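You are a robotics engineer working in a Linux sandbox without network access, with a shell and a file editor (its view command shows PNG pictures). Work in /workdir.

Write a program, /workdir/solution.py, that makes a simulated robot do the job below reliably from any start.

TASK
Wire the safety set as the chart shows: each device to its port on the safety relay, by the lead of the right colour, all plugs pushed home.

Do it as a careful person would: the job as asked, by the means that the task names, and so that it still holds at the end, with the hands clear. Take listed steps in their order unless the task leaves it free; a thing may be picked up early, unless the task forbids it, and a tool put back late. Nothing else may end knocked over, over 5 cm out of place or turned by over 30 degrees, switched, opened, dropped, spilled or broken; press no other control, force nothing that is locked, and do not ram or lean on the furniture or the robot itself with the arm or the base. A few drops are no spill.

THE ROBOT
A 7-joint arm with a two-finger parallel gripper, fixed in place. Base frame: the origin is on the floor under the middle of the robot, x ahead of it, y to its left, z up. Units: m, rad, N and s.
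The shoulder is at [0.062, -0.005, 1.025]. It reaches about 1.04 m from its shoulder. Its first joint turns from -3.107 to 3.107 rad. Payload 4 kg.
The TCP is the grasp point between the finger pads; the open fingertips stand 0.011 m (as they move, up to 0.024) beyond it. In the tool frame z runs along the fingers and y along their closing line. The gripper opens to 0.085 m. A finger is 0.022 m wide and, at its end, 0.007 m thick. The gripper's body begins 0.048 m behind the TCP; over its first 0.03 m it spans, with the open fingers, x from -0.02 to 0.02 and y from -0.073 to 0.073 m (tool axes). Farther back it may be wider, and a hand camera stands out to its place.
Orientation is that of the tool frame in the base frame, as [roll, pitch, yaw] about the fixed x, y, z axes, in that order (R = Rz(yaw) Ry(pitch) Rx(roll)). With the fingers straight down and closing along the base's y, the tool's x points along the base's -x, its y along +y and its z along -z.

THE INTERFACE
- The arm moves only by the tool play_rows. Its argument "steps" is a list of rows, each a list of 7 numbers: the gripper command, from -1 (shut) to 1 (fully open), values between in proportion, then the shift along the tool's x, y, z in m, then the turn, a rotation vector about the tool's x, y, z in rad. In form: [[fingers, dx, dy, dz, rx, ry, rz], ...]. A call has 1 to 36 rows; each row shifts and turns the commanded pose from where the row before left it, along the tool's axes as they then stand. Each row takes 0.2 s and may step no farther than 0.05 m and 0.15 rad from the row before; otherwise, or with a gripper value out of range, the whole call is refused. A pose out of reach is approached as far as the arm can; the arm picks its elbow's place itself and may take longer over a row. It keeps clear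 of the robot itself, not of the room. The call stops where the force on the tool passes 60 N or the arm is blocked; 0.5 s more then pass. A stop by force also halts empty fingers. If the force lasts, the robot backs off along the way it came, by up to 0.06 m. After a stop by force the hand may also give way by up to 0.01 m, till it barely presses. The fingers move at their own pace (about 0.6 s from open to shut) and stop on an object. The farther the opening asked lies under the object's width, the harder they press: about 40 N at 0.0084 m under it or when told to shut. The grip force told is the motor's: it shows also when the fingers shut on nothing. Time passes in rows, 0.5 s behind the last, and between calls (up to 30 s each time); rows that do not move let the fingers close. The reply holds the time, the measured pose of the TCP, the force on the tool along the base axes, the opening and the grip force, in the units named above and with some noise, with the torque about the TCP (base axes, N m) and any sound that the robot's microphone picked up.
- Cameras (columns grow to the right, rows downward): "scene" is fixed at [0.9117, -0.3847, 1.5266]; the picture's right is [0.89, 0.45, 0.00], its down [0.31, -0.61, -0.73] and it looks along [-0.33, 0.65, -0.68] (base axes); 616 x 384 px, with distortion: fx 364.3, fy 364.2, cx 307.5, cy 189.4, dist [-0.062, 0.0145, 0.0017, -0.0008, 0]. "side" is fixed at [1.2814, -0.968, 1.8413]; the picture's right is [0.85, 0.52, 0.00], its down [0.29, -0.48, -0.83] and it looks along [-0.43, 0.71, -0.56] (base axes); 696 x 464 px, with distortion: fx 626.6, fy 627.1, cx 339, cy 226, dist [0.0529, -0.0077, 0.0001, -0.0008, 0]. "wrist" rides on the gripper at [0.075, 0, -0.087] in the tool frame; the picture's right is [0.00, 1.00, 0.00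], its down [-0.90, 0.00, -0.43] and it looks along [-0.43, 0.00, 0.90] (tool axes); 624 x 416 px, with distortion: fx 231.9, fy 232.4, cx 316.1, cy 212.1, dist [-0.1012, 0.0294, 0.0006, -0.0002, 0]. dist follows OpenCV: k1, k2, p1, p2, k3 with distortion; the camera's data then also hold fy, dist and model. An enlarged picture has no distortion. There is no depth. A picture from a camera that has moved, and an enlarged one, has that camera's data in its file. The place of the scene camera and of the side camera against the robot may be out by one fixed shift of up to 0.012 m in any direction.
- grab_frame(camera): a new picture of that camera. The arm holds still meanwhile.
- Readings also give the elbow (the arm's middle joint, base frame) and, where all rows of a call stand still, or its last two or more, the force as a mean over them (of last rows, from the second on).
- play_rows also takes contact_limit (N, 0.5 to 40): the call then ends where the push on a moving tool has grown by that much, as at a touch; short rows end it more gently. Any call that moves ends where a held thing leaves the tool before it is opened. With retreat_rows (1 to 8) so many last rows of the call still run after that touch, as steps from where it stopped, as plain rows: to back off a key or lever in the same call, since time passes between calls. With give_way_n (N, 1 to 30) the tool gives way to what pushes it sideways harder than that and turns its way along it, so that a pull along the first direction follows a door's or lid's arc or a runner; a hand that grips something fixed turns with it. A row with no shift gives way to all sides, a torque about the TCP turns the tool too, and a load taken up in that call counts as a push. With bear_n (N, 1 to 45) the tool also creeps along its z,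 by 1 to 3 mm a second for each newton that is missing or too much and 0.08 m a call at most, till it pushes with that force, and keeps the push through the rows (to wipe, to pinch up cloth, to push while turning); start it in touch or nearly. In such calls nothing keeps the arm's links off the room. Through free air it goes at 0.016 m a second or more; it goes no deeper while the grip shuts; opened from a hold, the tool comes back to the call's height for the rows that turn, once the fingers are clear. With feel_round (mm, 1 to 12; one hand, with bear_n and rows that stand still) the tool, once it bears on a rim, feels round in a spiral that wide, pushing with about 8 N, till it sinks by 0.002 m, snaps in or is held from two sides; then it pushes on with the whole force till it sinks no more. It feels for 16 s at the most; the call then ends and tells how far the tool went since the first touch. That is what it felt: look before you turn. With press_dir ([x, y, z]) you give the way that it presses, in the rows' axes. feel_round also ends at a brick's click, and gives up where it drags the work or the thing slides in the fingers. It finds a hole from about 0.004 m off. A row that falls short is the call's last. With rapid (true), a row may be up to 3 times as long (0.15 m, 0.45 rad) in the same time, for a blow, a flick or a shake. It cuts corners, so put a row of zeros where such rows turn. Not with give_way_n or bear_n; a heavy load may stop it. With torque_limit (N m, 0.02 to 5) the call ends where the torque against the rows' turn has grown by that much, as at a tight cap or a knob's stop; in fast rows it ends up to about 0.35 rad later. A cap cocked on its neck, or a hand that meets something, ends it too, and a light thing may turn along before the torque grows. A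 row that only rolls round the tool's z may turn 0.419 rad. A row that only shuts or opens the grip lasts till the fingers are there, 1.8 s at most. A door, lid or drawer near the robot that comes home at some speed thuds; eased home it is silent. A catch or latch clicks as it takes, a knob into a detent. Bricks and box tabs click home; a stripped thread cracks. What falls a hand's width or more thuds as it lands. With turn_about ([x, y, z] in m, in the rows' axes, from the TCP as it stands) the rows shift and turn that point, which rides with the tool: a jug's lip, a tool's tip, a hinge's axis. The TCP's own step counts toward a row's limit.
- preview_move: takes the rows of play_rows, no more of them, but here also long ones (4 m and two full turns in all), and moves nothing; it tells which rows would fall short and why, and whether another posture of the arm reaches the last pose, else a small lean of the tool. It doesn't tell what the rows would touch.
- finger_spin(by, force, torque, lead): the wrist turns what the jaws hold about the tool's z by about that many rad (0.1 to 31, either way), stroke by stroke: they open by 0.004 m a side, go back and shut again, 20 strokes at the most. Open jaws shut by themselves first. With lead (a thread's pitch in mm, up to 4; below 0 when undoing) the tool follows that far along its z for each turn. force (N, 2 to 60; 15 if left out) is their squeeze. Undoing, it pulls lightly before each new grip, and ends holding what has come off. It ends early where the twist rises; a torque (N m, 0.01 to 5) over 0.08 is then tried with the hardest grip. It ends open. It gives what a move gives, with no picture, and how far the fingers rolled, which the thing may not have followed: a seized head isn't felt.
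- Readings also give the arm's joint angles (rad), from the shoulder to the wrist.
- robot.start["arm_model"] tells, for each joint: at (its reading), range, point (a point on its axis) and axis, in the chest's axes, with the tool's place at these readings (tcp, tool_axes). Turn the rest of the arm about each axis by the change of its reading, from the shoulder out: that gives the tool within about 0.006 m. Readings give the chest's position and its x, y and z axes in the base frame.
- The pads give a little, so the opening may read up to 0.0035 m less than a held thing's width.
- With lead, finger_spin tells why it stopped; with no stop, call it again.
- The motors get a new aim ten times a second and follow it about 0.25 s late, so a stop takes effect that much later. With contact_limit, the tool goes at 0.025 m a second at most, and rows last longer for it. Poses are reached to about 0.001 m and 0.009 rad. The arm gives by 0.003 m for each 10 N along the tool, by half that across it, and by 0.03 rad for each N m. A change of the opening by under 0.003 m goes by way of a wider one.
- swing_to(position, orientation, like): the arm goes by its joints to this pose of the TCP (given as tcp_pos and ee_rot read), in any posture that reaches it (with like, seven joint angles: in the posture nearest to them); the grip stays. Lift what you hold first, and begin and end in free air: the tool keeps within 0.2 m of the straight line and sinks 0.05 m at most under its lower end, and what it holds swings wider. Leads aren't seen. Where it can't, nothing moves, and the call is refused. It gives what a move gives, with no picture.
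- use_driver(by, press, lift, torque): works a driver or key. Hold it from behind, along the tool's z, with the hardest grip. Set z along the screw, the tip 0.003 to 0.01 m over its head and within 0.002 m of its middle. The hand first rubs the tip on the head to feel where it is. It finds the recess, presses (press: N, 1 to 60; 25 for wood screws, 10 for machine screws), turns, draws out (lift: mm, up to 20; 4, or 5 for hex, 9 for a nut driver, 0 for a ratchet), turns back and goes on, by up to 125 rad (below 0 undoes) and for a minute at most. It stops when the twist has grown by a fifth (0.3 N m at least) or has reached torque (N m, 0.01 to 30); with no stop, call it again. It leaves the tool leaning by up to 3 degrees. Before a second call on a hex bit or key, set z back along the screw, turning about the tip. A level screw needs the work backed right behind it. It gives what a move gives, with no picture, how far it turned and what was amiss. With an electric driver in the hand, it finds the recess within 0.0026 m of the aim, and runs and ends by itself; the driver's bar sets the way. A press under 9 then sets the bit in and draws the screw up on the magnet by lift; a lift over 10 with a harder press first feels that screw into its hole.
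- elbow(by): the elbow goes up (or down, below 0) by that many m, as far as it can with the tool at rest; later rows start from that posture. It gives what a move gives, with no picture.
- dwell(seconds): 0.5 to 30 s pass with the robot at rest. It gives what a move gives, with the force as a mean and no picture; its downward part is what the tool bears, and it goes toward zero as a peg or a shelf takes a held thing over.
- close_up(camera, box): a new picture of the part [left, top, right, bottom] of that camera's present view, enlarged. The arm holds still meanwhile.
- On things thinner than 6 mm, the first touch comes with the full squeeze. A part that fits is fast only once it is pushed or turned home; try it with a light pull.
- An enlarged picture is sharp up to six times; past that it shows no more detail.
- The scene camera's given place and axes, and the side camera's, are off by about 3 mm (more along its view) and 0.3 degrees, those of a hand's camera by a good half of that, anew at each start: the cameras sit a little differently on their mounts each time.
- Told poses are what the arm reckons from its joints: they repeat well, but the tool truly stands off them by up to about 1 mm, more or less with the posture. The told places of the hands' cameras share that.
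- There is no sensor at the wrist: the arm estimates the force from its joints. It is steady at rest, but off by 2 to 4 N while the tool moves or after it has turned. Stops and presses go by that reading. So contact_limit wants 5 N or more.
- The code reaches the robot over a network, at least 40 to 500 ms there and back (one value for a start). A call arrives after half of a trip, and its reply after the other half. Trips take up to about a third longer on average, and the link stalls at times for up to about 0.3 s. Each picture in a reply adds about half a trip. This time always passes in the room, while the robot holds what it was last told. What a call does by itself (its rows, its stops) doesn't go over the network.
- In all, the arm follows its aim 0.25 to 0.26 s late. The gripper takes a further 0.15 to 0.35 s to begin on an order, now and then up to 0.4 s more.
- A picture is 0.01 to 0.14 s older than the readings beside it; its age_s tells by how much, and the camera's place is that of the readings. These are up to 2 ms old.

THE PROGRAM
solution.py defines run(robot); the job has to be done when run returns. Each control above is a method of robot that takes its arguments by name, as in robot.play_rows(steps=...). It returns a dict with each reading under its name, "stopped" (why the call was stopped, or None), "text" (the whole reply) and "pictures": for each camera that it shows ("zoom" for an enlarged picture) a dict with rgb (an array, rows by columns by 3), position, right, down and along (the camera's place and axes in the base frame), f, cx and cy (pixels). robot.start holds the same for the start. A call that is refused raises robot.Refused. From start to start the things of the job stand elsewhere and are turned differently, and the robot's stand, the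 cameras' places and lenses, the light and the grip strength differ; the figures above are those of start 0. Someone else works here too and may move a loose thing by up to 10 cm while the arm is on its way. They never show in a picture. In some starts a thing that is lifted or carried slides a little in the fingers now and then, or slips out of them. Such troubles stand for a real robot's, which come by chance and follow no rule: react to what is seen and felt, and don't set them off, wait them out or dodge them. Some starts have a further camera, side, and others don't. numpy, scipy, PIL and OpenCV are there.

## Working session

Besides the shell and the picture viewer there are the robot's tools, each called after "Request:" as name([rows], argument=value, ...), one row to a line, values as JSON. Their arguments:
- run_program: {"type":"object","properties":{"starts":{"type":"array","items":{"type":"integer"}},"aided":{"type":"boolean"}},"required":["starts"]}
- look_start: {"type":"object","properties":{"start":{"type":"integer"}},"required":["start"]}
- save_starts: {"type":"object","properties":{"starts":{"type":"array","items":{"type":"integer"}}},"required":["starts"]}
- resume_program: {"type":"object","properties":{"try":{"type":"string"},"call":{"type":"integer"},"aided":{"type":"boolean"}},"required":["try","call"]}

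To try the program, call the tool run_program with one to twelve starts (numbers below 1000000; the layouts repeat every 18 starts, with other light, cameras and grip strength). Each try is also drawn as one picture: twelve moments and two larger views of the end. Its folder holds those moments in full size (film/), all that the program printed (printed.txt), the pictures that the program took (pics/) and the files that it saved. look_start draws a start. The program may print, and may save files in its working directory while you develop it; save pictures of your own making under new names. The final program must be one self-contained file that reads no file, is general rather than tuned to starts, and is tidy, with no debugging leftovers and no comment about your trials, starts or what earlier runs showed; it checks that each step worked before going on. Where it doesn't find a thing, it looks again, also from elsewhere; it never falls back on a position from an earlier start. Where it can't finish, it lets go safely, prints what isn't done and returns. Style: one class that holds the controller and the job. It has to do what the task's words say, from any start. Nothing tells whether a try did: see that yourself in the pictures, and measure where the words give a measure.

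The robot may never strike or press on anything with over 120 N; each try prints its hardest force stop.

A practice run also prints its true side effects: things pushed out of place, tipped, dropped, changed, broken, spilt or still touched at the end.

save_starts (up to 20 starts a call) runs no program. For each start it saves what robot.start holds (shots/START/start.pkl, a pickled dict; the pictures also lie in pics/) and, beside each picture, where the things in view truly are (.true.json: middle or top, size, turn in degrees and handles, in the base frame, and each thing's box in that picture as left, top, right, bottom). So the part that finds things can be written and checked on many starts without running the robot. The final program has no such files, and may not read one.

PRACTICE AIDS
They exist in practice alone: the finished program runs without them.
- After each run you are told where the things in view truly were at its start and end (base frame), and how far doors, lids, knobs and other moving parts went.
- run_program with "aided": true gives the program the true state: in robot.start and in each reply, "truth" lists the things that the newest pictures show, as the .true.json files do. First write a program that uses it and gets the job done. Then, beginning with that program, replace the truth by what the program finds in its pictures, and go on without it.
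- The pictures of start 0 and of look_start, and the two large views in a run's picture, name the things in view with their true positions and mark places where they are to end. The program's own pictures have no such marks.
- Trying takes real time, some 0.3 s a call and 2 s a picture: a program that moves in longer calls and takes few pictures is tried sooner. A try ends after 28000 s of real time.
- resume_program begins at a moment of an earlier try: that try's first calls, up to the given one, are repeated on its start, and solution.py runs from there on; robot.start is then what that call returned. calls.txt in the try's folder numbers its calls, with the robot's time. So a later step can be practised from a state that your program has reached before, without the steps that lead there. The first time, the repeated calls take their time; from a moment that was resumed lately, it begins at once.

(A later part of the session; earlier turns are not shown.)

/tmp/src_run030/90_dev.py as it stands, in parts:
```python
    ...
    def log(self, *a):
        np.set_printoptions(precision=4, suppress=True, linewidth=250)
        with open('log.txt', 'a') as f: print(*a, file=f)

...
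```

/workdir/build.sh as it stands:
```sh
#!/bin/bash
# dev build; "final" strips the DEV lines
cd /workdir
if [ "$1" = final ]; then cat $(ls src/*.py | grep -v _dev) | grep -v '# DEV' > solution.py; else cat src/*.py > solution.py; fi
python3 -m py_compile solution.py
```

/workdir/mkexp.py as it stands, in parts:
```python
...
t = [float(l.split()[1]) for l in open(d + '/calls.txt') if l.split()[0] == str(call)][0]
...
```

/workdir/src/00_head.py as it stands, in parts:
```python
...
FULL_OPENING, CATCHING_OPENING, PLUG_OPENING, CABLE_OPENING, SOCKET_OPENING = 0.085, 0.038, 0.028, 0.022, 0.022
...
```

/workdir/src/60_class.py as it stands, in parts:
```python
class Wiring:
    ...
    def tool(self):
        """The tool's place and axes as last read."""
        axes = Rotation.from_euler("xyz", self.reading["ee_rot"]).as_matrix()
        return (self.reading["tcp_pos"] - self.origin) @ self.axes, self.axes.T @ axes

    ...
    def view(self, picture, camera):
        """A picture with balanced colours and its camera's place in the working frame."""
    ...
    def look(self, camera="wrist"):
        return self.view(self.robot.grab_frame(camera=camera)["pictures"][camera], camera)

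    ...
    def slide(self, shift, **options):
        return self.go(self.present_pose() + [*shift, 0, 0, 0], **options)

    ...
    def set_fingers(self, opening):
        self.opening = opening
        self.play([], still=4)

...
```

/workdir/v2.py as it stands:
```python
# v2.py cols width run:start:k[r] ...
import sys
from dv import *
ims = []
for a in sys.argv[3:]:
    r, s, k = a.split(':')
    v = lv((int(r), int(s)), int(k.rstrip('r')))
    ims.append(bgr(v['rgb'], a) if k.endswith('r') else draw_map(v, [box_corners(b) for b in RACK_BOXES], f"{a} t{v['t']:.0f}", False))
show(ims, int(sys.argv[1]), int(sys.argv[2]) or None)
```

View /workdir/pics/m.png

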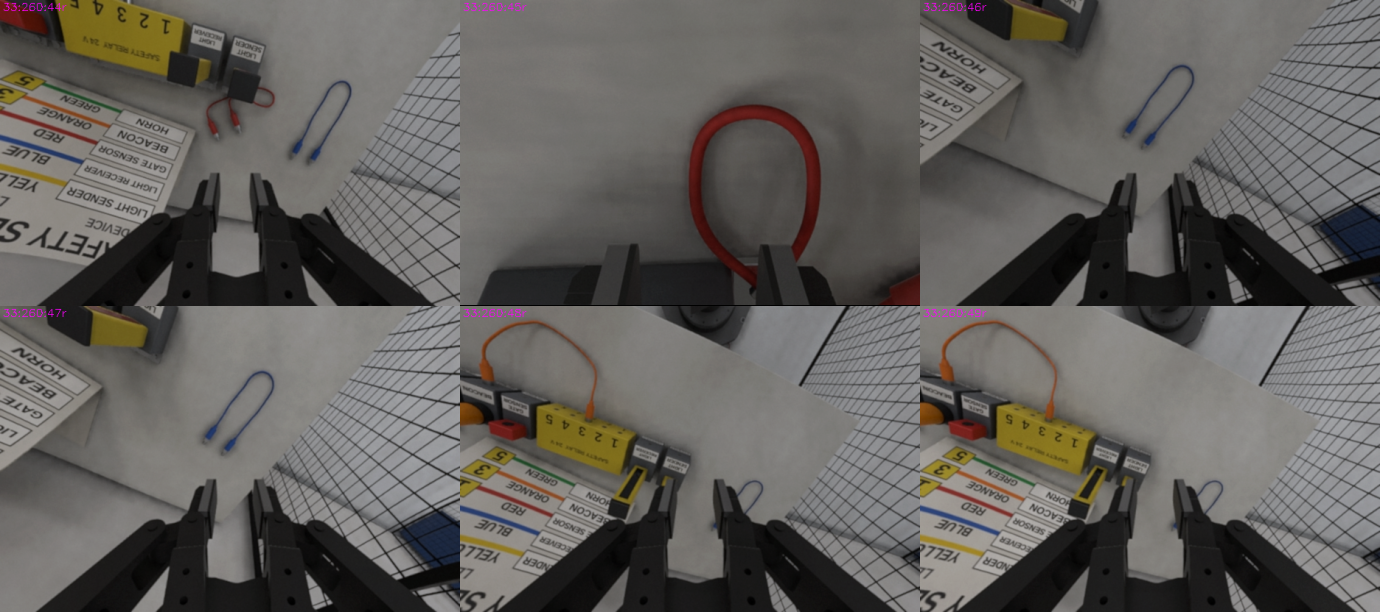

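```bash
cd /workdir && cat mkexp.py; grep -n -E " (24[0-9]|25[0-9]|26[0-9])\.[0-9]" runs/033_start260/calls.txt | cut -c1-120; ls exp*.py
```

```text
# python3 mkexp.py RUN START CALL exp.py : builds solution.py that resumes at that call with the saved state
import sys, pickle, base64, subprocess, os, re, numpy as np, zlib
subprocess.run('./build.sh')
run, start, call, exp = int(sys.argv[1]), int(sys.argv[2]), int(sys.argv[3]), sys.argv[4]
d = 'runs/%03d_start%d' % (run, start)
t = [float(l.split()[1]) for l in open(d + '/calls.txt') if l.split()[0] == str(call)][0]
if os.path.exists(d + '/states.pkl'):
    f = open(d + '/states.pkl', 'rb'); S = []
    try:
        while True: S.append(pickle.load(f))
    except EOFError: pass
    state = min(S, key=lambda s: abs(s[0] - t))[1]
    st = pickle.load(open(d + '/start.pkl', 'rb'))
else:
    st = pickle.load(open(f'shots/{start}/start.pkl', 'rb'))
    v = pickle.load(open(d + '/v020.pkl', 'rb')); L = open(d + '/log.txt').read()
    nums = lambda s: np.array(s.split(), float)
    state = dict(origin=v['origin'], axes=v['frame'], mount_error=nums(re.findall(r'mount \[([^]]*)\]', L)[-1]) / 1000,
                 chart=nums(re.findall(r'chart \[[^]]*\] \S+ \[([^]]*)\]', L)[-1]), opening=0.0)
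state['dumps'] = 0
st = {k: v for k, v in st.items() if k != 'truth'}
blob = base64.b64encode(zlib.compress(pickle.dumps((st, state)))).decode()
s = open('solution.py').read()
s += f'''

def run(robot):
    import pickle, base64, zlib
    st, state = pickle.loads(zlib.decompress(base64.b64decode("{blob}")))
    class R: start = st
    w = Wiring(R)
    w.robot, w.reading = robot, robot.start
    w.__dict__.update(state); w.hold = Hold(*w.hold)
    try: experiment(w)
    except KeyboardInterrupt: print('dev limit')

''' + open(exp).read()
open('solution.py', 'w').write(s)
print('resume at', t)
122:122 240.8 s play_rows
123:123 246.6 s play_rows
124:124 255.0 s play_rows
125:125 259.7 s play_rows
126:126 261.6 s play_rows
127:127 263.5 s play_rows
128:128 265.0 s play_rows
129:129 266.9 s play_rows
```

```bash
cd /workdir
cat > e10.py <<'E'
def experiment(w):
    def snap(n, dt=0.5):
        for _ in range(n):
            r = w.robot.grab_frame(camera='scene'); w.view(r['pictures']['scene'], 'scene')
            T = r.get('truth') or []
            T = T['things'] if isinstance(T, dict) else T
            w.log('T', w.dumps, *[t['name'] + ' %.3f,%.3f,%.3f' % tuple(((np.array(t['centre']) - w.origin) @ w.axes)) for t in T if t['name'].startswith('red')])
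            w.look()
    snap(2)
    w.slide([0, 0, 0.03 - w.tool()[0][2]], step=0.005, contact_limit=8)
    snap(2)
    w.set_fingers(PLUG_OPENING)
    snap(2)
    w.slide([0, 0, 0.05], step=0.02)
    snap(2)
    w.slide([0, 0, 0.23])
    for _ in range(6):
        snap(1)
        w.reading = w.robot.dwell(seconds=1.0); w.log('t', w.reading['t'])
E
python3 mkexp.py 33 260 125 e10.py
```

```text
resume at 259.7
```

Request:
resume_program(try="033_start260", call=125, aided=true)

```text
start 260: the program ran to its end; ended at 286 s after 38 calls; force stops 0; side effects: none; picture: runs/034_start260/film.png
truly, at the start (base frame, m): yellow lead middle [0.801, 0.065, 0.743]; yellow plug middle [0.795, 0.178, 0.748], turned -12.0 degrees; yellow plug middle [0.849, 0.167, 0.748], turned -12.0 degrees; blue lead middle [0.199, 0.694, 0.743]; blue plug middle [0.265, 0.786, 0.748], turned -50.0 degrees; blue plug middle [0.301, 0.743, 0.748], turned -50.0 degrees; red lead middle [0.363, 0.568, 0.747]; red plug middle [0.399, 0.605, 0.748], turned -8.0 degrees; red plug middle [0.454, 0.597, 0.748], turned -8.0 degrees; orange lead middle [0.398, 0.266, 0.743]; orange plug middle [0.258, 0.403, 0.748], turned -139.0 degrees; orange plug middle [0.54, 0.131, 0.748], turned 51.0 degrees; green lead middle [0.805, -0.013, 0.745]; green plug middle [0.875, 0.076, 0.748], turned -53.0 degrees; green plug middle [0.91, 0.032, 0.748], turned -52.0 degrees
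truly, at the end (base frame, m): yellow lead middle [0.801, 0.065, 0.743]; yellow plug middle [0.795, 0.178, 0.748], turned -12.0 degrees; yellow plug middle [0.849, 0.167, 0.748], turned -12.0 degrees; blue lead middle [0.199, 0.694, 0.743]; blue plug middle [0.265, 0.786, 0.748], turned -50.0 degrees; blue plug middle [0.301, 0.743, 0.748], turned -50.0 degrees; red lead middle [0.179, 0.371, 0.746]; red plug middle [0.151, 0.296, 0.748], turned -164.0 degrees; red plug middle [0.081, 0.379, 0.748], turned 153.0 degrees; orange lead middle [0.449, 0.177, 0.757]; orange plug middle [0.438, 0.315, 0.778], turned 133.0 degrees; orange plug middle [0.587, 0.167, 0.778], turned -45.0 degrees; green lead middle [0.805, -0.013, 0.745]; green plug middle [0.875, 0.076, 0.748], turned -53.0 degrees; green plug middle [0.91, 0.032, 0.748], turned -52.0 degrees
```

```bash
cd /workdir && cut -c1-200 runs/034_start260/log.txt; python3 v2.py 4 350 34:260:2r 34:260:6r 34:260:10r 34:260:14r 34:260:18r 34:260:20r 34:260:24r 34:260:28r
```

```text
T 1 red lead -0.109,0.170,0.016 red plug -0.152,0.225,0.008 red plug -0.151,0.259,0.008
T 3 red lead -0.106,0.168,0.016 red plug -0.153,0.199,0.008 red plug -0.153,0.259,0.008
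  . 4 262.9 [-0.099   0.1102  0.0296] err [ 0.  -0.3 -0.4] ang [ 0.629  0.003 -0.   ] F [-0.8 -0.2 -0.7] gap 0.0027 J [ 0.3  1.1 -1.2  1.9 -1.9 -1.1 -0.6]
T 5 red lead -0.109,0.170,0.007 red plug -0.162,0.192,0.008 red plug -0.154,0.259,0.008
T 7 red lead -0.110,0.170,0.007 red plug -0.167,0.191,0.008 red plug -0.154,0.259,0.008
  . 8 266.0 [-0.0989  0.1101  0.0297] err [ 0.1 -0.1  0.1] ang [ 0.629  0.003 -0.   ] F [-1.  -0.  -1.4] gap 0.0276 J [ 0.3  1.1 -1.2  1.9 -1.9 -1.1 -0.6]
T 9 red lead -0.118,0.186,0.006 red plug -0.189,0.193,0.008 red plug -0.163,0.265,0.008
T 11 red lead -0.121,0.193,0.006 red plug -0.196,0.193,0.008 red plug -0.169,0.268,0.008
  . 12 268.8 [-0.0995  0.1104  0.0803] err [-0.6  0.3  0.6] ang [ 0.629  0.003 -0.   ] F [-1.1 -0.1 -2.6] gap 0.0276 J [ 0.2  1.  -1.3  1.9 -2.1 -1.1 -0.5]
T 13 red lead -0.141,0.210,0.006 red plug -0.220,0.191,0.008 red plug -0.189,0.279,0.008
T 15 red lead -0.148,0.213,0.006 red plug -0.227,0.190,0.008 red plug -0.196,0.282,0.008
  . 16 272.1 [-0.0987  0.1105  0.3099] err [ 0.8  0.1 -0.4] ang [ 0.629  0.003 -0.   ] F [ 0.3 -0.3 -2.7] gap 0.0276 J [ 0.1  0.7 -1.6  1.5 -2.4 -1.6 -0.2]
T 17 red lead -0.162,0.222,0.006 red plug -0.234,0.188,0.008 red plug -0.224,0.297,0.008
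t 274.4
T 19 red lead -0.162,0.222,0.006 red plug -0.234,0.188,0.008 red plug -0.225,0.297,0.008
t 276.7
T 21 red lead -0.162,0.222,0.006 red plug -0.234,0.188,0.008 red plug -0.225,0.297,0.008
t 279.0
T 23 red lead -0.162,0.222,0.006 red plug -0.234,0.188,0.008 red plug -0.225,0.297,0.008
t 281.3
T 25 red lead -0.162,0.222,0.006 red plug -0.234,0.188,0.008 red plug -0.225,0.297,0.008
t 283.6
T 27 red lead -0.162,0.222,0.006 red plug -0.234,0.188,0.008 red plug -0.225,0.297,0.008
t 285.9
```

View /workdir/pics/m.png

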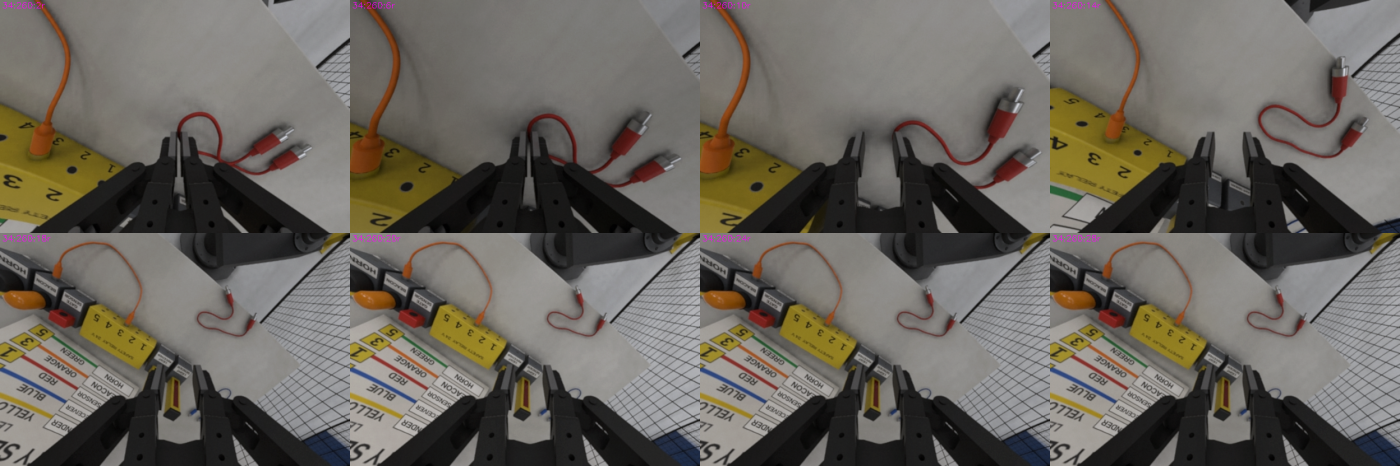

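```bash
cd /workdir && for r in 26 28 30 33; do for d in runs/0${r}_start*; do s=${d##*start}; if grep -q "^park" $d/log.txt 2>/dev/null; then echo "== $r $s layout $((s%18))"; W=200 ./L $r $s | grep -A1 "park(" | cut -c1-200; fi; done; done; cat src/40_leads.py | sed -n 150,315p
```

```text
== 26 105 layout 15
673 yellow: pick(0.16,-0.14,3.9 t-0.15 cable-0.075 lie-5.2) park([-0.08 0.23] 1.18 1.01) slide#135yellow:[-0.0018,0.0041]
725 yellow: pick(-0.01,0.45,0.9 o38 cable0.055 c0.2) ~~ ~2.2 ~36.0 missed 0.036
== 26 54 layout 0
88 red: pick(0.04,0.29,4.5 t0.15 cable-0.192 lie-5.0) park([-0.11 0.32] 1.57 0.99)
153 orange: pick(-0.10,0.24,1.7 c-0.1) #44 first(-0.1 -0.21 1.0 0.07) h1.2 push-1.0
--
636 green: pick(0.02,-0.47,0.4 t0.4 cable0.064 c-1.0) ~~ ~3.2 ~3.2 park([-0.08 0.44] -0.59 1.02)
704 green: pick(-0.09,0.47,1.9 c-1.0) #136 first(-0.1 -0.072 -1.0 0.0) h0.4 push-0.5
== 26 56 layout 2
700 green: pick(0.03,-0.45,5.7 cable0.08 c-0.5) ~~ ~2.9 ~2.9 park([-0.08 0.41] -0.39 0.94)
776 green: pick(-0.09,0.47,2.1 c-1.0) #129 first(-0.1 -0.072 -1.0 0.0) h0.5 push-0.9
== 26 57 layout 3
759 green: pick(0.08,-0.51,0.1 t0.4 cable0.059 c-1.0) ~~ ~3.1 ~2.9 park([-0.08 0.44] -0.59 1.04) slide#140green:[0.003,0.0017]
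840 green: pick(0.16,0.32,-0.0 o38 t0.3 cable0.05 c-0.4) ~3.1 ~14.8 h15.3 ~14.8 h3.8 first(-0.1 -0.072 -1.0 0.0) h4.4 push-1.7
== 26 69 layout 15
709 yellow: pick(0.09,-0.37,0.6 o26 t0.45 cable-0.192 lie0.7) park([-0.14 -0.52] 1.18 0.38)
762 yellow: pick(-0.12,-0.39,0.6 c-1.0) not there 147 [-0.111 -0.3867 0.0078 0.5984 0. ]
== 26 72 layout 0
97 red: pick(0.04,0.29,4.6 t0.15 cable-0.192 lie-5.1) park([-0.11 0.32] 1.57 0.99) slide#31red:[-0.0014,0.0014]
147 red: pick(-0.06,0.46,1.5 o38 cable0.144 c1.0) ~~ ~3.2 ~3.6 park([-0.155 -0.16 ] 1.57 1.1) TOUCH
253 red: pick(-0.13,0.09,1.5 c1.0) #44 first(-0.14 -0.142 1.0 0.38) h1.3 push-0.3
--
866 green: pick(-0.01,-0.49,0.1 t0.2 cable0.089 c-0.7) ~~ ~3.6 ~3.6 park([-0.08 0.44] -0.59 1.01)
945 green: pick(-0.12,0.47,2.4 c-0.8) #148 first(-0.1 -0.072 -1.0 0.0) h0.5 push-0.5
== 26 80 layout 8
93 red: pick(0.11,0.27,4.6 t0.15 cable-0.192 lie-5.6) park([-0.155 -0.49 ] 1.18 -0.13)
165 orange: pick(-0.08,-0.20,-1.5 c0.1) #40 first(-0.1 -0.21 1.0 0.0) h-1. push-0.8
--
569 yellow: pick(0.11,-0.43,0.2 t0.3 cable0.064 c0.9) ~~ ~3.2 ~3.2 park([-0.08 0.44] -0.59 0.98) slide#105yellow:[0.0038,-0.0052]
658 yellow: pick(0.19,0.23,5.6 o38 cable0.089 c-1.0) ~8.6 ~14.8 h1.4 first(-0.1 0.036 1.0 1.0) h0.9 push-0.7
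--
845 green: pick(0.07,-0.47,6.2 t0.2 cable0.079 c-1.0) ~~ ~3.2 ~3.2 park([-0.08 0.44] -0.59 0.97)
926 green: pick(0.17,0.28,-0.9 c-1.0) #135 first(-0.1 -0.072 -1.0 0.0) h0.4 push-0.6
== 26 87 layout 15
477 yellow: pick(0.09,-0.37,-2.7 t-0.3 cable-0.192 lie4.0) park([-0.14 0.41] -1.18 0.35)
541 green: pick(0.00,-0.47,-0.3 t0.2 c-1.0) #107 fit0.68 first(-0.1 -0.072 -1.0 0.0) h-2.9 push0.1
== 26 98 layout 8
104 red: pick(0.07,0.27,4.6 t0.15 cable-0.192 lie-5.3) park([-0.155 -0.49 ] 1.18 -0.13)
182 orange: pick(-0.08,-0.20,-1.5 c0.1) #40 first(-0.1 -0.21 1.0 0.0) h-0.8 push-0.2
== 28 108 layout 0
290 red: pick(0.04,0.28,4.8 t0.1 cable-0.192 lie-5.2) park([-0.1 0.11] 1.57 1.54)
360 red: pick(-0.15,0.28,-3.1 c0.1) #76 first(-0.1 -0.142 1.0 0.0) h2.6 push-1.0
== 28 116 layout 8
247 red: pick(0.07,0.28,4.6 t0.2 cable-0.192 lie-5.3) park([-0.1 0.11] 1.57 1.46)
327 red: pick(-0.11,0.21,2.9 c0.7) #58 first(-0.1 -0.142 1.0 0.0) h1.7 push-0.3
== 28 123 layout 15
429 yellow: pick(0.07,-0.37,5.5 o24 t0.1 cable-0.192 lie-4.5) park([-0.12 0.32] 0.59 1.65)
486 yellow: pick(0.08,0.35,4.9 cable0.044 c-0.0) ~15.2 h19.8 ~14.8 h4.5 first(-0.1 0.036 1.0 0.0) h5. push-0.9
== 28 134 layout 8
213 red: pick(0.07,0.27,4.6 t0.2 cable-0.192 lie-5.3) park([-0.1 0.11] 1.57 1.46)
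280 red: pick(-0.21,0.18,-2.2 c1.0) #58 first(-0.1 -0.142 1.0 0.0) h0.9 push-1.0
--
667 green: pick(0.09,-0.48,0.0 t0.3 cable0.134 c-1.0) ~~ ~3.3 ~3.3 park([-0.14 0.35] 0.0 1.72)
763 green: pick(0.16,0.34,-0.4 c-1.0) #123 first(-0.1 -0.072 -1.0 0.0) h-0.1 push-0.8
== 28 141 layout 15
623 yellow: pick(0.07,-0.37,5.4 t0.1 cable-0.192 lie-4.5) park([-0.12 0.32] 0.59 1.66)
683 yellow: pick(-0.01,0.32,5.5 cable0.045 c0.4) ~3.2 ~15.1 h19.5 ~14.9 h5.3 first(-0.1 0.036 1.0 0.0) h5.7 push-0.6
== 28 82 layout 10
357 blue: pick(0.02,0.33,5.8 cable0.144 c1.0) ~~ ~6.9 ~2.4 park([-0.14 0.41] 0.0 2.0)
462 blue: pick(-0.17,0.43,2.4 c-1.0) #80 first(-0.1 -0.036 1.0 1.0) h0.2 push-1.2
== 28 86 layout 14
428 yellow: pick(0.13,-0.41,-0.1 o22 t0.4 c1.0) #85 first(-0.1 0.036 1.0 0.0) h-1.2 TOUCH push9.1(no snap) h-0.2 park([-0.12 0.41] -0.2 2.57) regrip TOUCH h-1.6 first(-0.1 0.036 1.0 0.45) h-2. push-0.
554 yellow: pick(-0.08,0.28,1.1 c-0.8) #96 second(0.212) h0.2 push-0.5
== 28 88 layout 16
179 red: pick(0.11,0.36,0.3 o38 cable0.134 c-1.0) ~~ ~3.3 ~2.6 park([-0.1 0.29] 0.2 2.61)
281 orange: NOGRIP pull(-0.21) !!299  heard: pop first(-0.09 -0.21 1.0 0.8) h-0.3 push-0.5
== 28 90 layout 0
247 red: pick(0.04,0.29,4.6 t0.1 cable-0.192 lie-5.1) park([-0.1 0.11] 1.57 1.54)
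320 red: pick(-0.12,0.29,2.5 c1.0) #66 first(-0.1 -0.142 1.0 0.0) h-1.2 push-0.1
== 30 216 layout 0
273 red: pick(0.04,0.29,4.7 t0.1 cable-0.192 lie-5.1) park([-0.1 0.11] 1.57 1.54)
334 red: pick(-0.10,0.29,2.3 c1.0) #72 first(-0.1 -0.142 1.0 0.0) h-0.4 push-0.6
== 30 223 layout 7
223 red: pick(-0.04,0.26,0.3 cable0.085 c1.0) ~~ ~3.1 ~3.7 park([-0.1 0.08] 1.57 2.0)
311 red: pick(-0.08,0.35,1.3 c0.2) #58 first(-0.1 -0.142 1.0 0.0) h0.7 push0.0
== 30 224 layout 8
208 red: pick(0.07,0.27,4.7 t0.2 cable-0.192 lie-5.4) park([-0.1 0.11] 1.57 1.46)
272 red: pick(-0.11,0.25,2.9 c1.0) #54 first(-0.1 -0.142 1.0 0.0) h7.4 push-0.5
== 30 231 layout 15
725 yellow: pick(0.07,-0.37,5.4 t0.1 cable-0.192 lie-4.5) park([-0.1 -0.52] 1.57 1.21)
776 yellow: pick(-0.08,-0.50,1.8 cable0.14 c0.3) !!800  out of reach, approached as far as the arm can: row 2 (row 2: joint 4 at its end (1 is at ~3.1 !!801  out of reach, approached as far as the arm
851 green: pick(0.26,-0.48,5.8 t0.8 cable-0.189 lie-7.3) park([-0.1 -0.52] 0.79 1.66)
920 yellow: pick(-0.14,0.44,-2.9 cable0.054 c0.7) ~7.1 ~15.0 h7.2 ~15.0 h0.3 first(-0.1 0.036 1.0 0.0) h-0.8 push-0.5
== 33 234 layout 0
224 red: pick(0.04,0.28,4.7 t0.1 cable-0.192 lie-5.2) park([-0.1 0.11] 1.57 1.54)
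290 red: pick(-0.22,0.22,-2.5 c1.0) #62 first(-0.1 -0.142 1.0 0.0) h1.9 push0.3
== 33 237 layout 3
91 orange: pick(-0.07,0.14,1.6 c-0.0) #29 first(-0.1 -0.21 1.0 0.0) h-2.7 park([-0.08 -0.25] 1.57 3.5) regrip h-1.4 first(-0.1 -0.21 1.0 0.45) h-2.1 push-0.2
207 orange: pick(-0.13,0.10,1.3 c-1.0) #42 second(0.0) h-0.4 push-0.3
== 33 242 layout 8
192 red: pick(0.08,0.28,4.6 t0.2 cable-0.192 lie-5.3) park([-0.1 0.11] 1.57 1.46)
254 red: pick(-0.11,0.22,2.8 c0.7) #54 first(-0.1 -0.142 1.0 0.0) h-0.2 push0.1
--
644 green: pick(0.15,-0.52,5.1 t0.5 cable-0.164 lie-5.1) park([-0.08 -0.52] 1.57 1.25) slide#112green:[-0.0005,0.0068]
691 green: pick(-0.14,-0.29,1.5 o38 cable0.064 c-0.8) ~~ ~8.0 ~2.4 park([-0.14 0.32] 0.0 2.07) slide#115green:[0.0067,0.0028]
764 green: pick(-0.00,0.41,2.1 o38 cable0.059 c-1.0) not there 116 [0.0256 0.424 0.0021 1.9611 0. ] slide#118green:[0.0076,0.0014]
== 33 249 layout 15
429 yellow: pick(0.07,-0.37,5.7 o24 t0.1 cable-0.192 lie-4.7) park([-0.14 0.35] 0.39 1.64) slide#85yellow:[-0.0059,-0.0047]
485 yellow: pick(0.02,0.48,0.1 o38 cable0.15 c-1.0) ~~ ~3.6 ~3.2 park([-0.14 0.32] 0.2 1.67)
584 yellow: pick(-0.20,0.35,2.3 c-1.0) #93 first(-0.1 0.036 1.0 1.0) h-2. push-0.4
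== 33 250 layout 16
792 green: pick(0.01,-0.45,5.5 cable0.059 c-0.9) ~~ ~2.4 ~2.4 park([-0.14 0.32] 0.0 2.2)
874 green: pick(-0.17,0.34,2.7 c-1.0) #135 first(-0.1 -0.072 -1.0 0.0) h-1.4 push-0.6
== 33 260 layout 8
220 red: pick(0.07,0.28,4.7 t0.2 cable-0.192 lie-5.3) park([-0.1 0.11] 1.57 1.46)
284 red: NOGRIP
--
668 green: pick(0.13,-0.49,6.2 t0.4 cable0.129 c-1.0) ~~ ~2.4 ~2.7 park([-0.12 0.35] -0.2 1.73)
766 green: pick(0.16,0.42,1.2 t0.2 c0.8) #129 fit0.64 first(-0.1 -0.072 -1.0 0.84) h-2. push-0.2
== 33 267 layout 15
485 yellow: pick(0.07,-0.37,5.5 t0.1 cable-0.192 lie-4.5) park([-0.12 0.32] 0.59 1.66) slide#91yellow:[-0.0044,-0.0067]
541 yellow: pick(-0.01,0.29,4.8 o38 cable0.045 c0.7) TOUCH missed 0.0381

def fit_plug(view, colour, guess, spread, held=False):
    """The plug pose near the guess whose edges match the picture, and the share of them that do."""
    scale = view["f"] / ((guess[:3] - view["eye"]) @ view["axes"][2])
    coloured, bright = (cv2.GaussianBlur(image, (0, 0), max(0.7, 0.00015 * scale))
                        for image in (tint(view["rgb"], colour), view["rgb"].max(2)))
    pose = np.array(guess, float)
    for reach in (0.004, 0.0025, 0.0015, 0.0008):
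        # Fingers hide the sides of a held plug; its faint tip is only sought once the rest is placed.
        lines = [1, 2, 4, 5, 6, 7] + [0, 3] * (not held) + [8] * (reach < 0.002)
        pixels = project(view, plug_edges(pose, view["eye"])[lines])
        normals = np.gradient(pixels, axis=1)[..., ::-1] * [1, -1]
        normals /= np.linalg.norm(normals, axis=-1, keepdims=True)
        offsets = np.linspace(-reach, reach, 81)
        places = (pixels[..., None, :] + normals[..., None, :] * offsets[:, None] * scale).astype(np.float32)
        profiles = [cv2.remap(coloured if line < 7 else bright, at, None, cv2.INTER_LINEAR,
                              borderMode=cv2.BORDER_REPLICATE) for line, at in zip(lines, np.nan_to_num(places))]
        slopes = np.gradient(profiles, axis=2)
        strength = np.array([-slope if line < 7 else np.abs(slope) for line, slope in zip(lines, slopes)])
        strength = ndimage.gaussian_filter1d(strength, 1.0, axis=1) * np.exp(-0.5 * (offsets / reach) ** 2)
        found = pixels + normals * offsets[strength.argmax(2)][..., None] * scale
        clear = strength.max(2) / (offsets[1] - offsets[0]) > 15

        def misses(p):
            gaps = np.sum((project(view, plug_edges(p, view["eye"])[lines]) - found) * normals, -1)
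            return np.nan_to_num(gaps / scale / 0.0003) * clear

        pose = least_squares(lambda p: np.append(np.arcsinh(misses(p)), 2 * np.arcsinh((p - guess) / spread / 2)),
                             pose, x_scale=spread).x
    global DBG; DBG = found, clear, misses(pose)  # DEV
    return pose, np.mean(clear & (np.abs(misses(pose)) < 1.5))


def plug_standout(view, colour, y):
    """How far the plug of that colour stands out of the socket at y; infinite if it isn't there."""
    outs, lag = np.arange(-0.002, 0.030, 0.00025), 3
    edge = plug_edges(np.array([-NUT_END, y, SOCKET_Z, 0.0, 0.0]), view["eye"])[6]
    coloured = cv2.GaussianBlur(tint(view["rgb"], colour), (0, 0), 1.0)
    profiles = sample(view, edge[:, None] - outs[:, None] * heading(0.0), coloured)
    level = np.percentile(profiles[:, outs > 0.012], 60)
    rises = np.sort(profiles[:, 2 * lag:] - profiles[:, :-2 * lag], axis=0)[-4]
    edges = outs[lag:-lag][(rises > 0.15 * level) & (rises >= ndimage.maximum_filter1d(rises, 9))]
    return edges[0] if level > 0.08 and len(edges) and edges[0] < 0.011 else np.inf


# ---------------------------------------------------------------- room for the hand

def height_map(solids, margin):
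    """How high things stand on each cell of the bench, with a margin round them; the bench's rim counts as a wall."""
    heights = blank_map().astype(np.float32)
    for corners in sorted(solids, key=lambda corners: corners[:, 2].max()):
        fill(heights, corners, corners[:, 2].max() + margin)
    heights[-1] = heights[:, -1] = 1.0
    return cv2.dilate(heights, disc(1000 * margin))


def hand_points(opening):
    """Points all through the hand, in the tool frame."""
    parts = []
    for x0, x1, half, widens, z0, z1 in HAND_BOXES:
        half += widens * opening / 2
        spans = [np.linspace(low, high, int((high - low) / 0.012) + 2)
                 for low, high in ((x0, x1), (-half, half), (z0, z1))]
        parts.append(np.stack(np.meshgrid(*spans), -1).reshape(-1, 3))
    return np.concatenate(parts)


def clutter_map(lead_maps):
    """Where anything of the leads lies, the bare metal of their plugs included."""
    clutter = blank_map()
    for lead_map in lead_maps:
        clutter |= lead_map
        for plug in find_plugs(lead_map):
            fill(clutter, around(plug, plug[3], [0, NUT_END], [-NUT_RADIUS, NUT_RADIUS]))
            fill(clutter, around(plug, plug[3], [0, PIN_END], [-PIN_RADIUS, PIN_RADIUS]))
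    return clutter


def bare_width(own, others, part):
    """How wide the bench is bare across a plug or a stretch of cable, where the fingers would stand."""
    across = np.arange(0.0, 0.04, 0.001)
    along = np.linspace(-1, 1, 14) * (PAD_HALF_WIDTH + 0.002)
    sides = np.array([around(part, part[3], along, side * across).reshape(len(across), -1, 2) for side in (-1, 1)])
    own, others = (map_at(clutter, sides).sum((0, 2)) for clutter in (own, others))
    return 2 * np.append(across[others + own * (across > OWN_WIDTH / 2) > 1], across[-1])[0]


def middle_of(lead_map):
    return np.argwhere(lead_map).mean(0) / 1000 + BENCH[::2]


def moved(lead_map, shift):
    return ndimage.shift(lead_map, 1000 * shift, order=0) if np.any(shift) else lead_map


def shift_between(before, after):
    """The small shift (x, y) that best lays one map over another."""
    overlap = cv2.matchTemplate(np.pad(after, 35), before, cv2.TM_CCORR)
    return (np.array(np.unravel_index(overlap.argmax(), overlap.shape)) - 35) / 1000


def nearness_map(lead_maps):
    """For each cell of the bench, 1 on any of the leads, falling to 0 at 5 cm from them."""
    bare = 1 - np.maximum.reduce([blank_map(), *lead_maps])
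    return np.clip(1 - cv2.distanceTransform(bare, cv2.DIST_L2, 5) / 50, 0, 1)


# ---------------------------------------------------------------- grips and their costs

def curl_at(part, middle):
    """To which side of a part a lead with that middle curls back by itself, from -1 (right) to 1 (left)."""
    return np.clip((middle - part[:2]) @ heading(part[3] + np.pi / 2)[:2] / 0.025, -1, 1)


def plug_grips(plugs, own, others):
    """Grips on the plugs, with their costs: best upright and roomy."""
    for plug in plugs:
        width, curl = bare_width(own, others, plug), curl_at(plug, middle_of(own))
        for tilt, roll in product(PLUG_TILTS, PLUG_ROLLS):
            opening = min(PLUG_OPENING if abs(roll) < 0.15 else SOCKET_OPENING, width - 2 * FINGER_THICKNESS - 0.002)
            if opening > LEAST_PLUG_OPENING:
                yield 0.8 * tilt + 1.5 * abs(roll) - 5 * min(width, 0.06), Grip(plug, opening, tilt, roll, curl=curl)


def shallow_grips(plugs):
    """Grips on plugs that lie among cables, with the fingertips passing over those."""
    for plug, tilt in product(plugs, PLUG_TILTS[:2]):
        yield 0.6 + tilt, Grip(plug, SOCKET_OPENING + 0.002, tilt, floor=2 * CABLE_RADIUS + 0.0005)


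def cable_holds(trail, own, others, widest):
    """Ways to set the fingers on a lead's cable: (cost, part, opening, the trail's step there or None)."""
    for stretch, skew in product(find_cable(own), CABLE_SKEWS):
        width = bare_width(own, others, stretch + [0, 0, 0, skew, 0])
        steps = [step for step in trail if np.linalg.norm(step.place - stretch[:2]) < 0.005]
        steps.sort(key=lambda step: step.length)
        clear = steps and steps[-1].length < steps[0].length + 0.04
        openings = {min(most, width - 2 * FINGER_THICKNESS - 0.004) for most in (widest, CABLE_OPENING)}
        for opening, turn in product(openings, (0.0, np.pi)):
            if opening > 0.014 + 0.02 * abs(skew):
                cost = abs(skew) + 10 * (widest - opening) - 5 * min(width, 0.06)
                yield cost, stretch + [0, 0, 0, turn + skew, 0], opening, steps[0] if clear else None


def leads_to_socket(part, y):
    """Whether a stretch of cable heads for the plug in the socket at y from close by."""
    along, across, _ = ([BOOT_END - NUT_END, y, 0.0] - part[:3]) @ turn_z(part[3])
    return 0 < along < 0.12 and abs(across) < 0.03


def reeling_grips(holds, middle):
    """Grips on the cable from which to reel a plug in, with their costs: best just behind it, with no bend between."""
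    for (cost, part, opening, step), tilt in product(holds, PLUG_TILTS):
        faces_plug = step and np.cos(step.yaw - part[3]) > 0
        if faces_plug and 0.04 < step.length < LONGEST_TAIL and opening > LEAST_PLUG_OPENING:
            cost += 0.25 + 0.8 * tilt + 2 * abs(step.length - 0.06) + max(0.0, step.bend - 0.5)
            yield cost, Grip(part, opening, tilt, tail=step.length, curl=curl_at(part, middle))


def carrying_grips(holds, middle):
    """Grips on the cable by which to carry the lead elsewhere, with their costs: best at its middle."""
    for (cost, part, opening, step), tilt in product(holds, CABLE_TILTS):
        length = step.length if step else LEAD_LENGTH / 2
        lie = np.arctan2(*(middle - part[:2])[::-1]) - part[3]
        cost += 0.6 * abs(tilt) + 6 * abs(length - LEAD_LENGTH / 2) + 0.3 * (step is None) * (1 - abs(np.sin(lie)))
        yield cost, Grip(part, opening, tilt, tail=-length, lie=lie)
```

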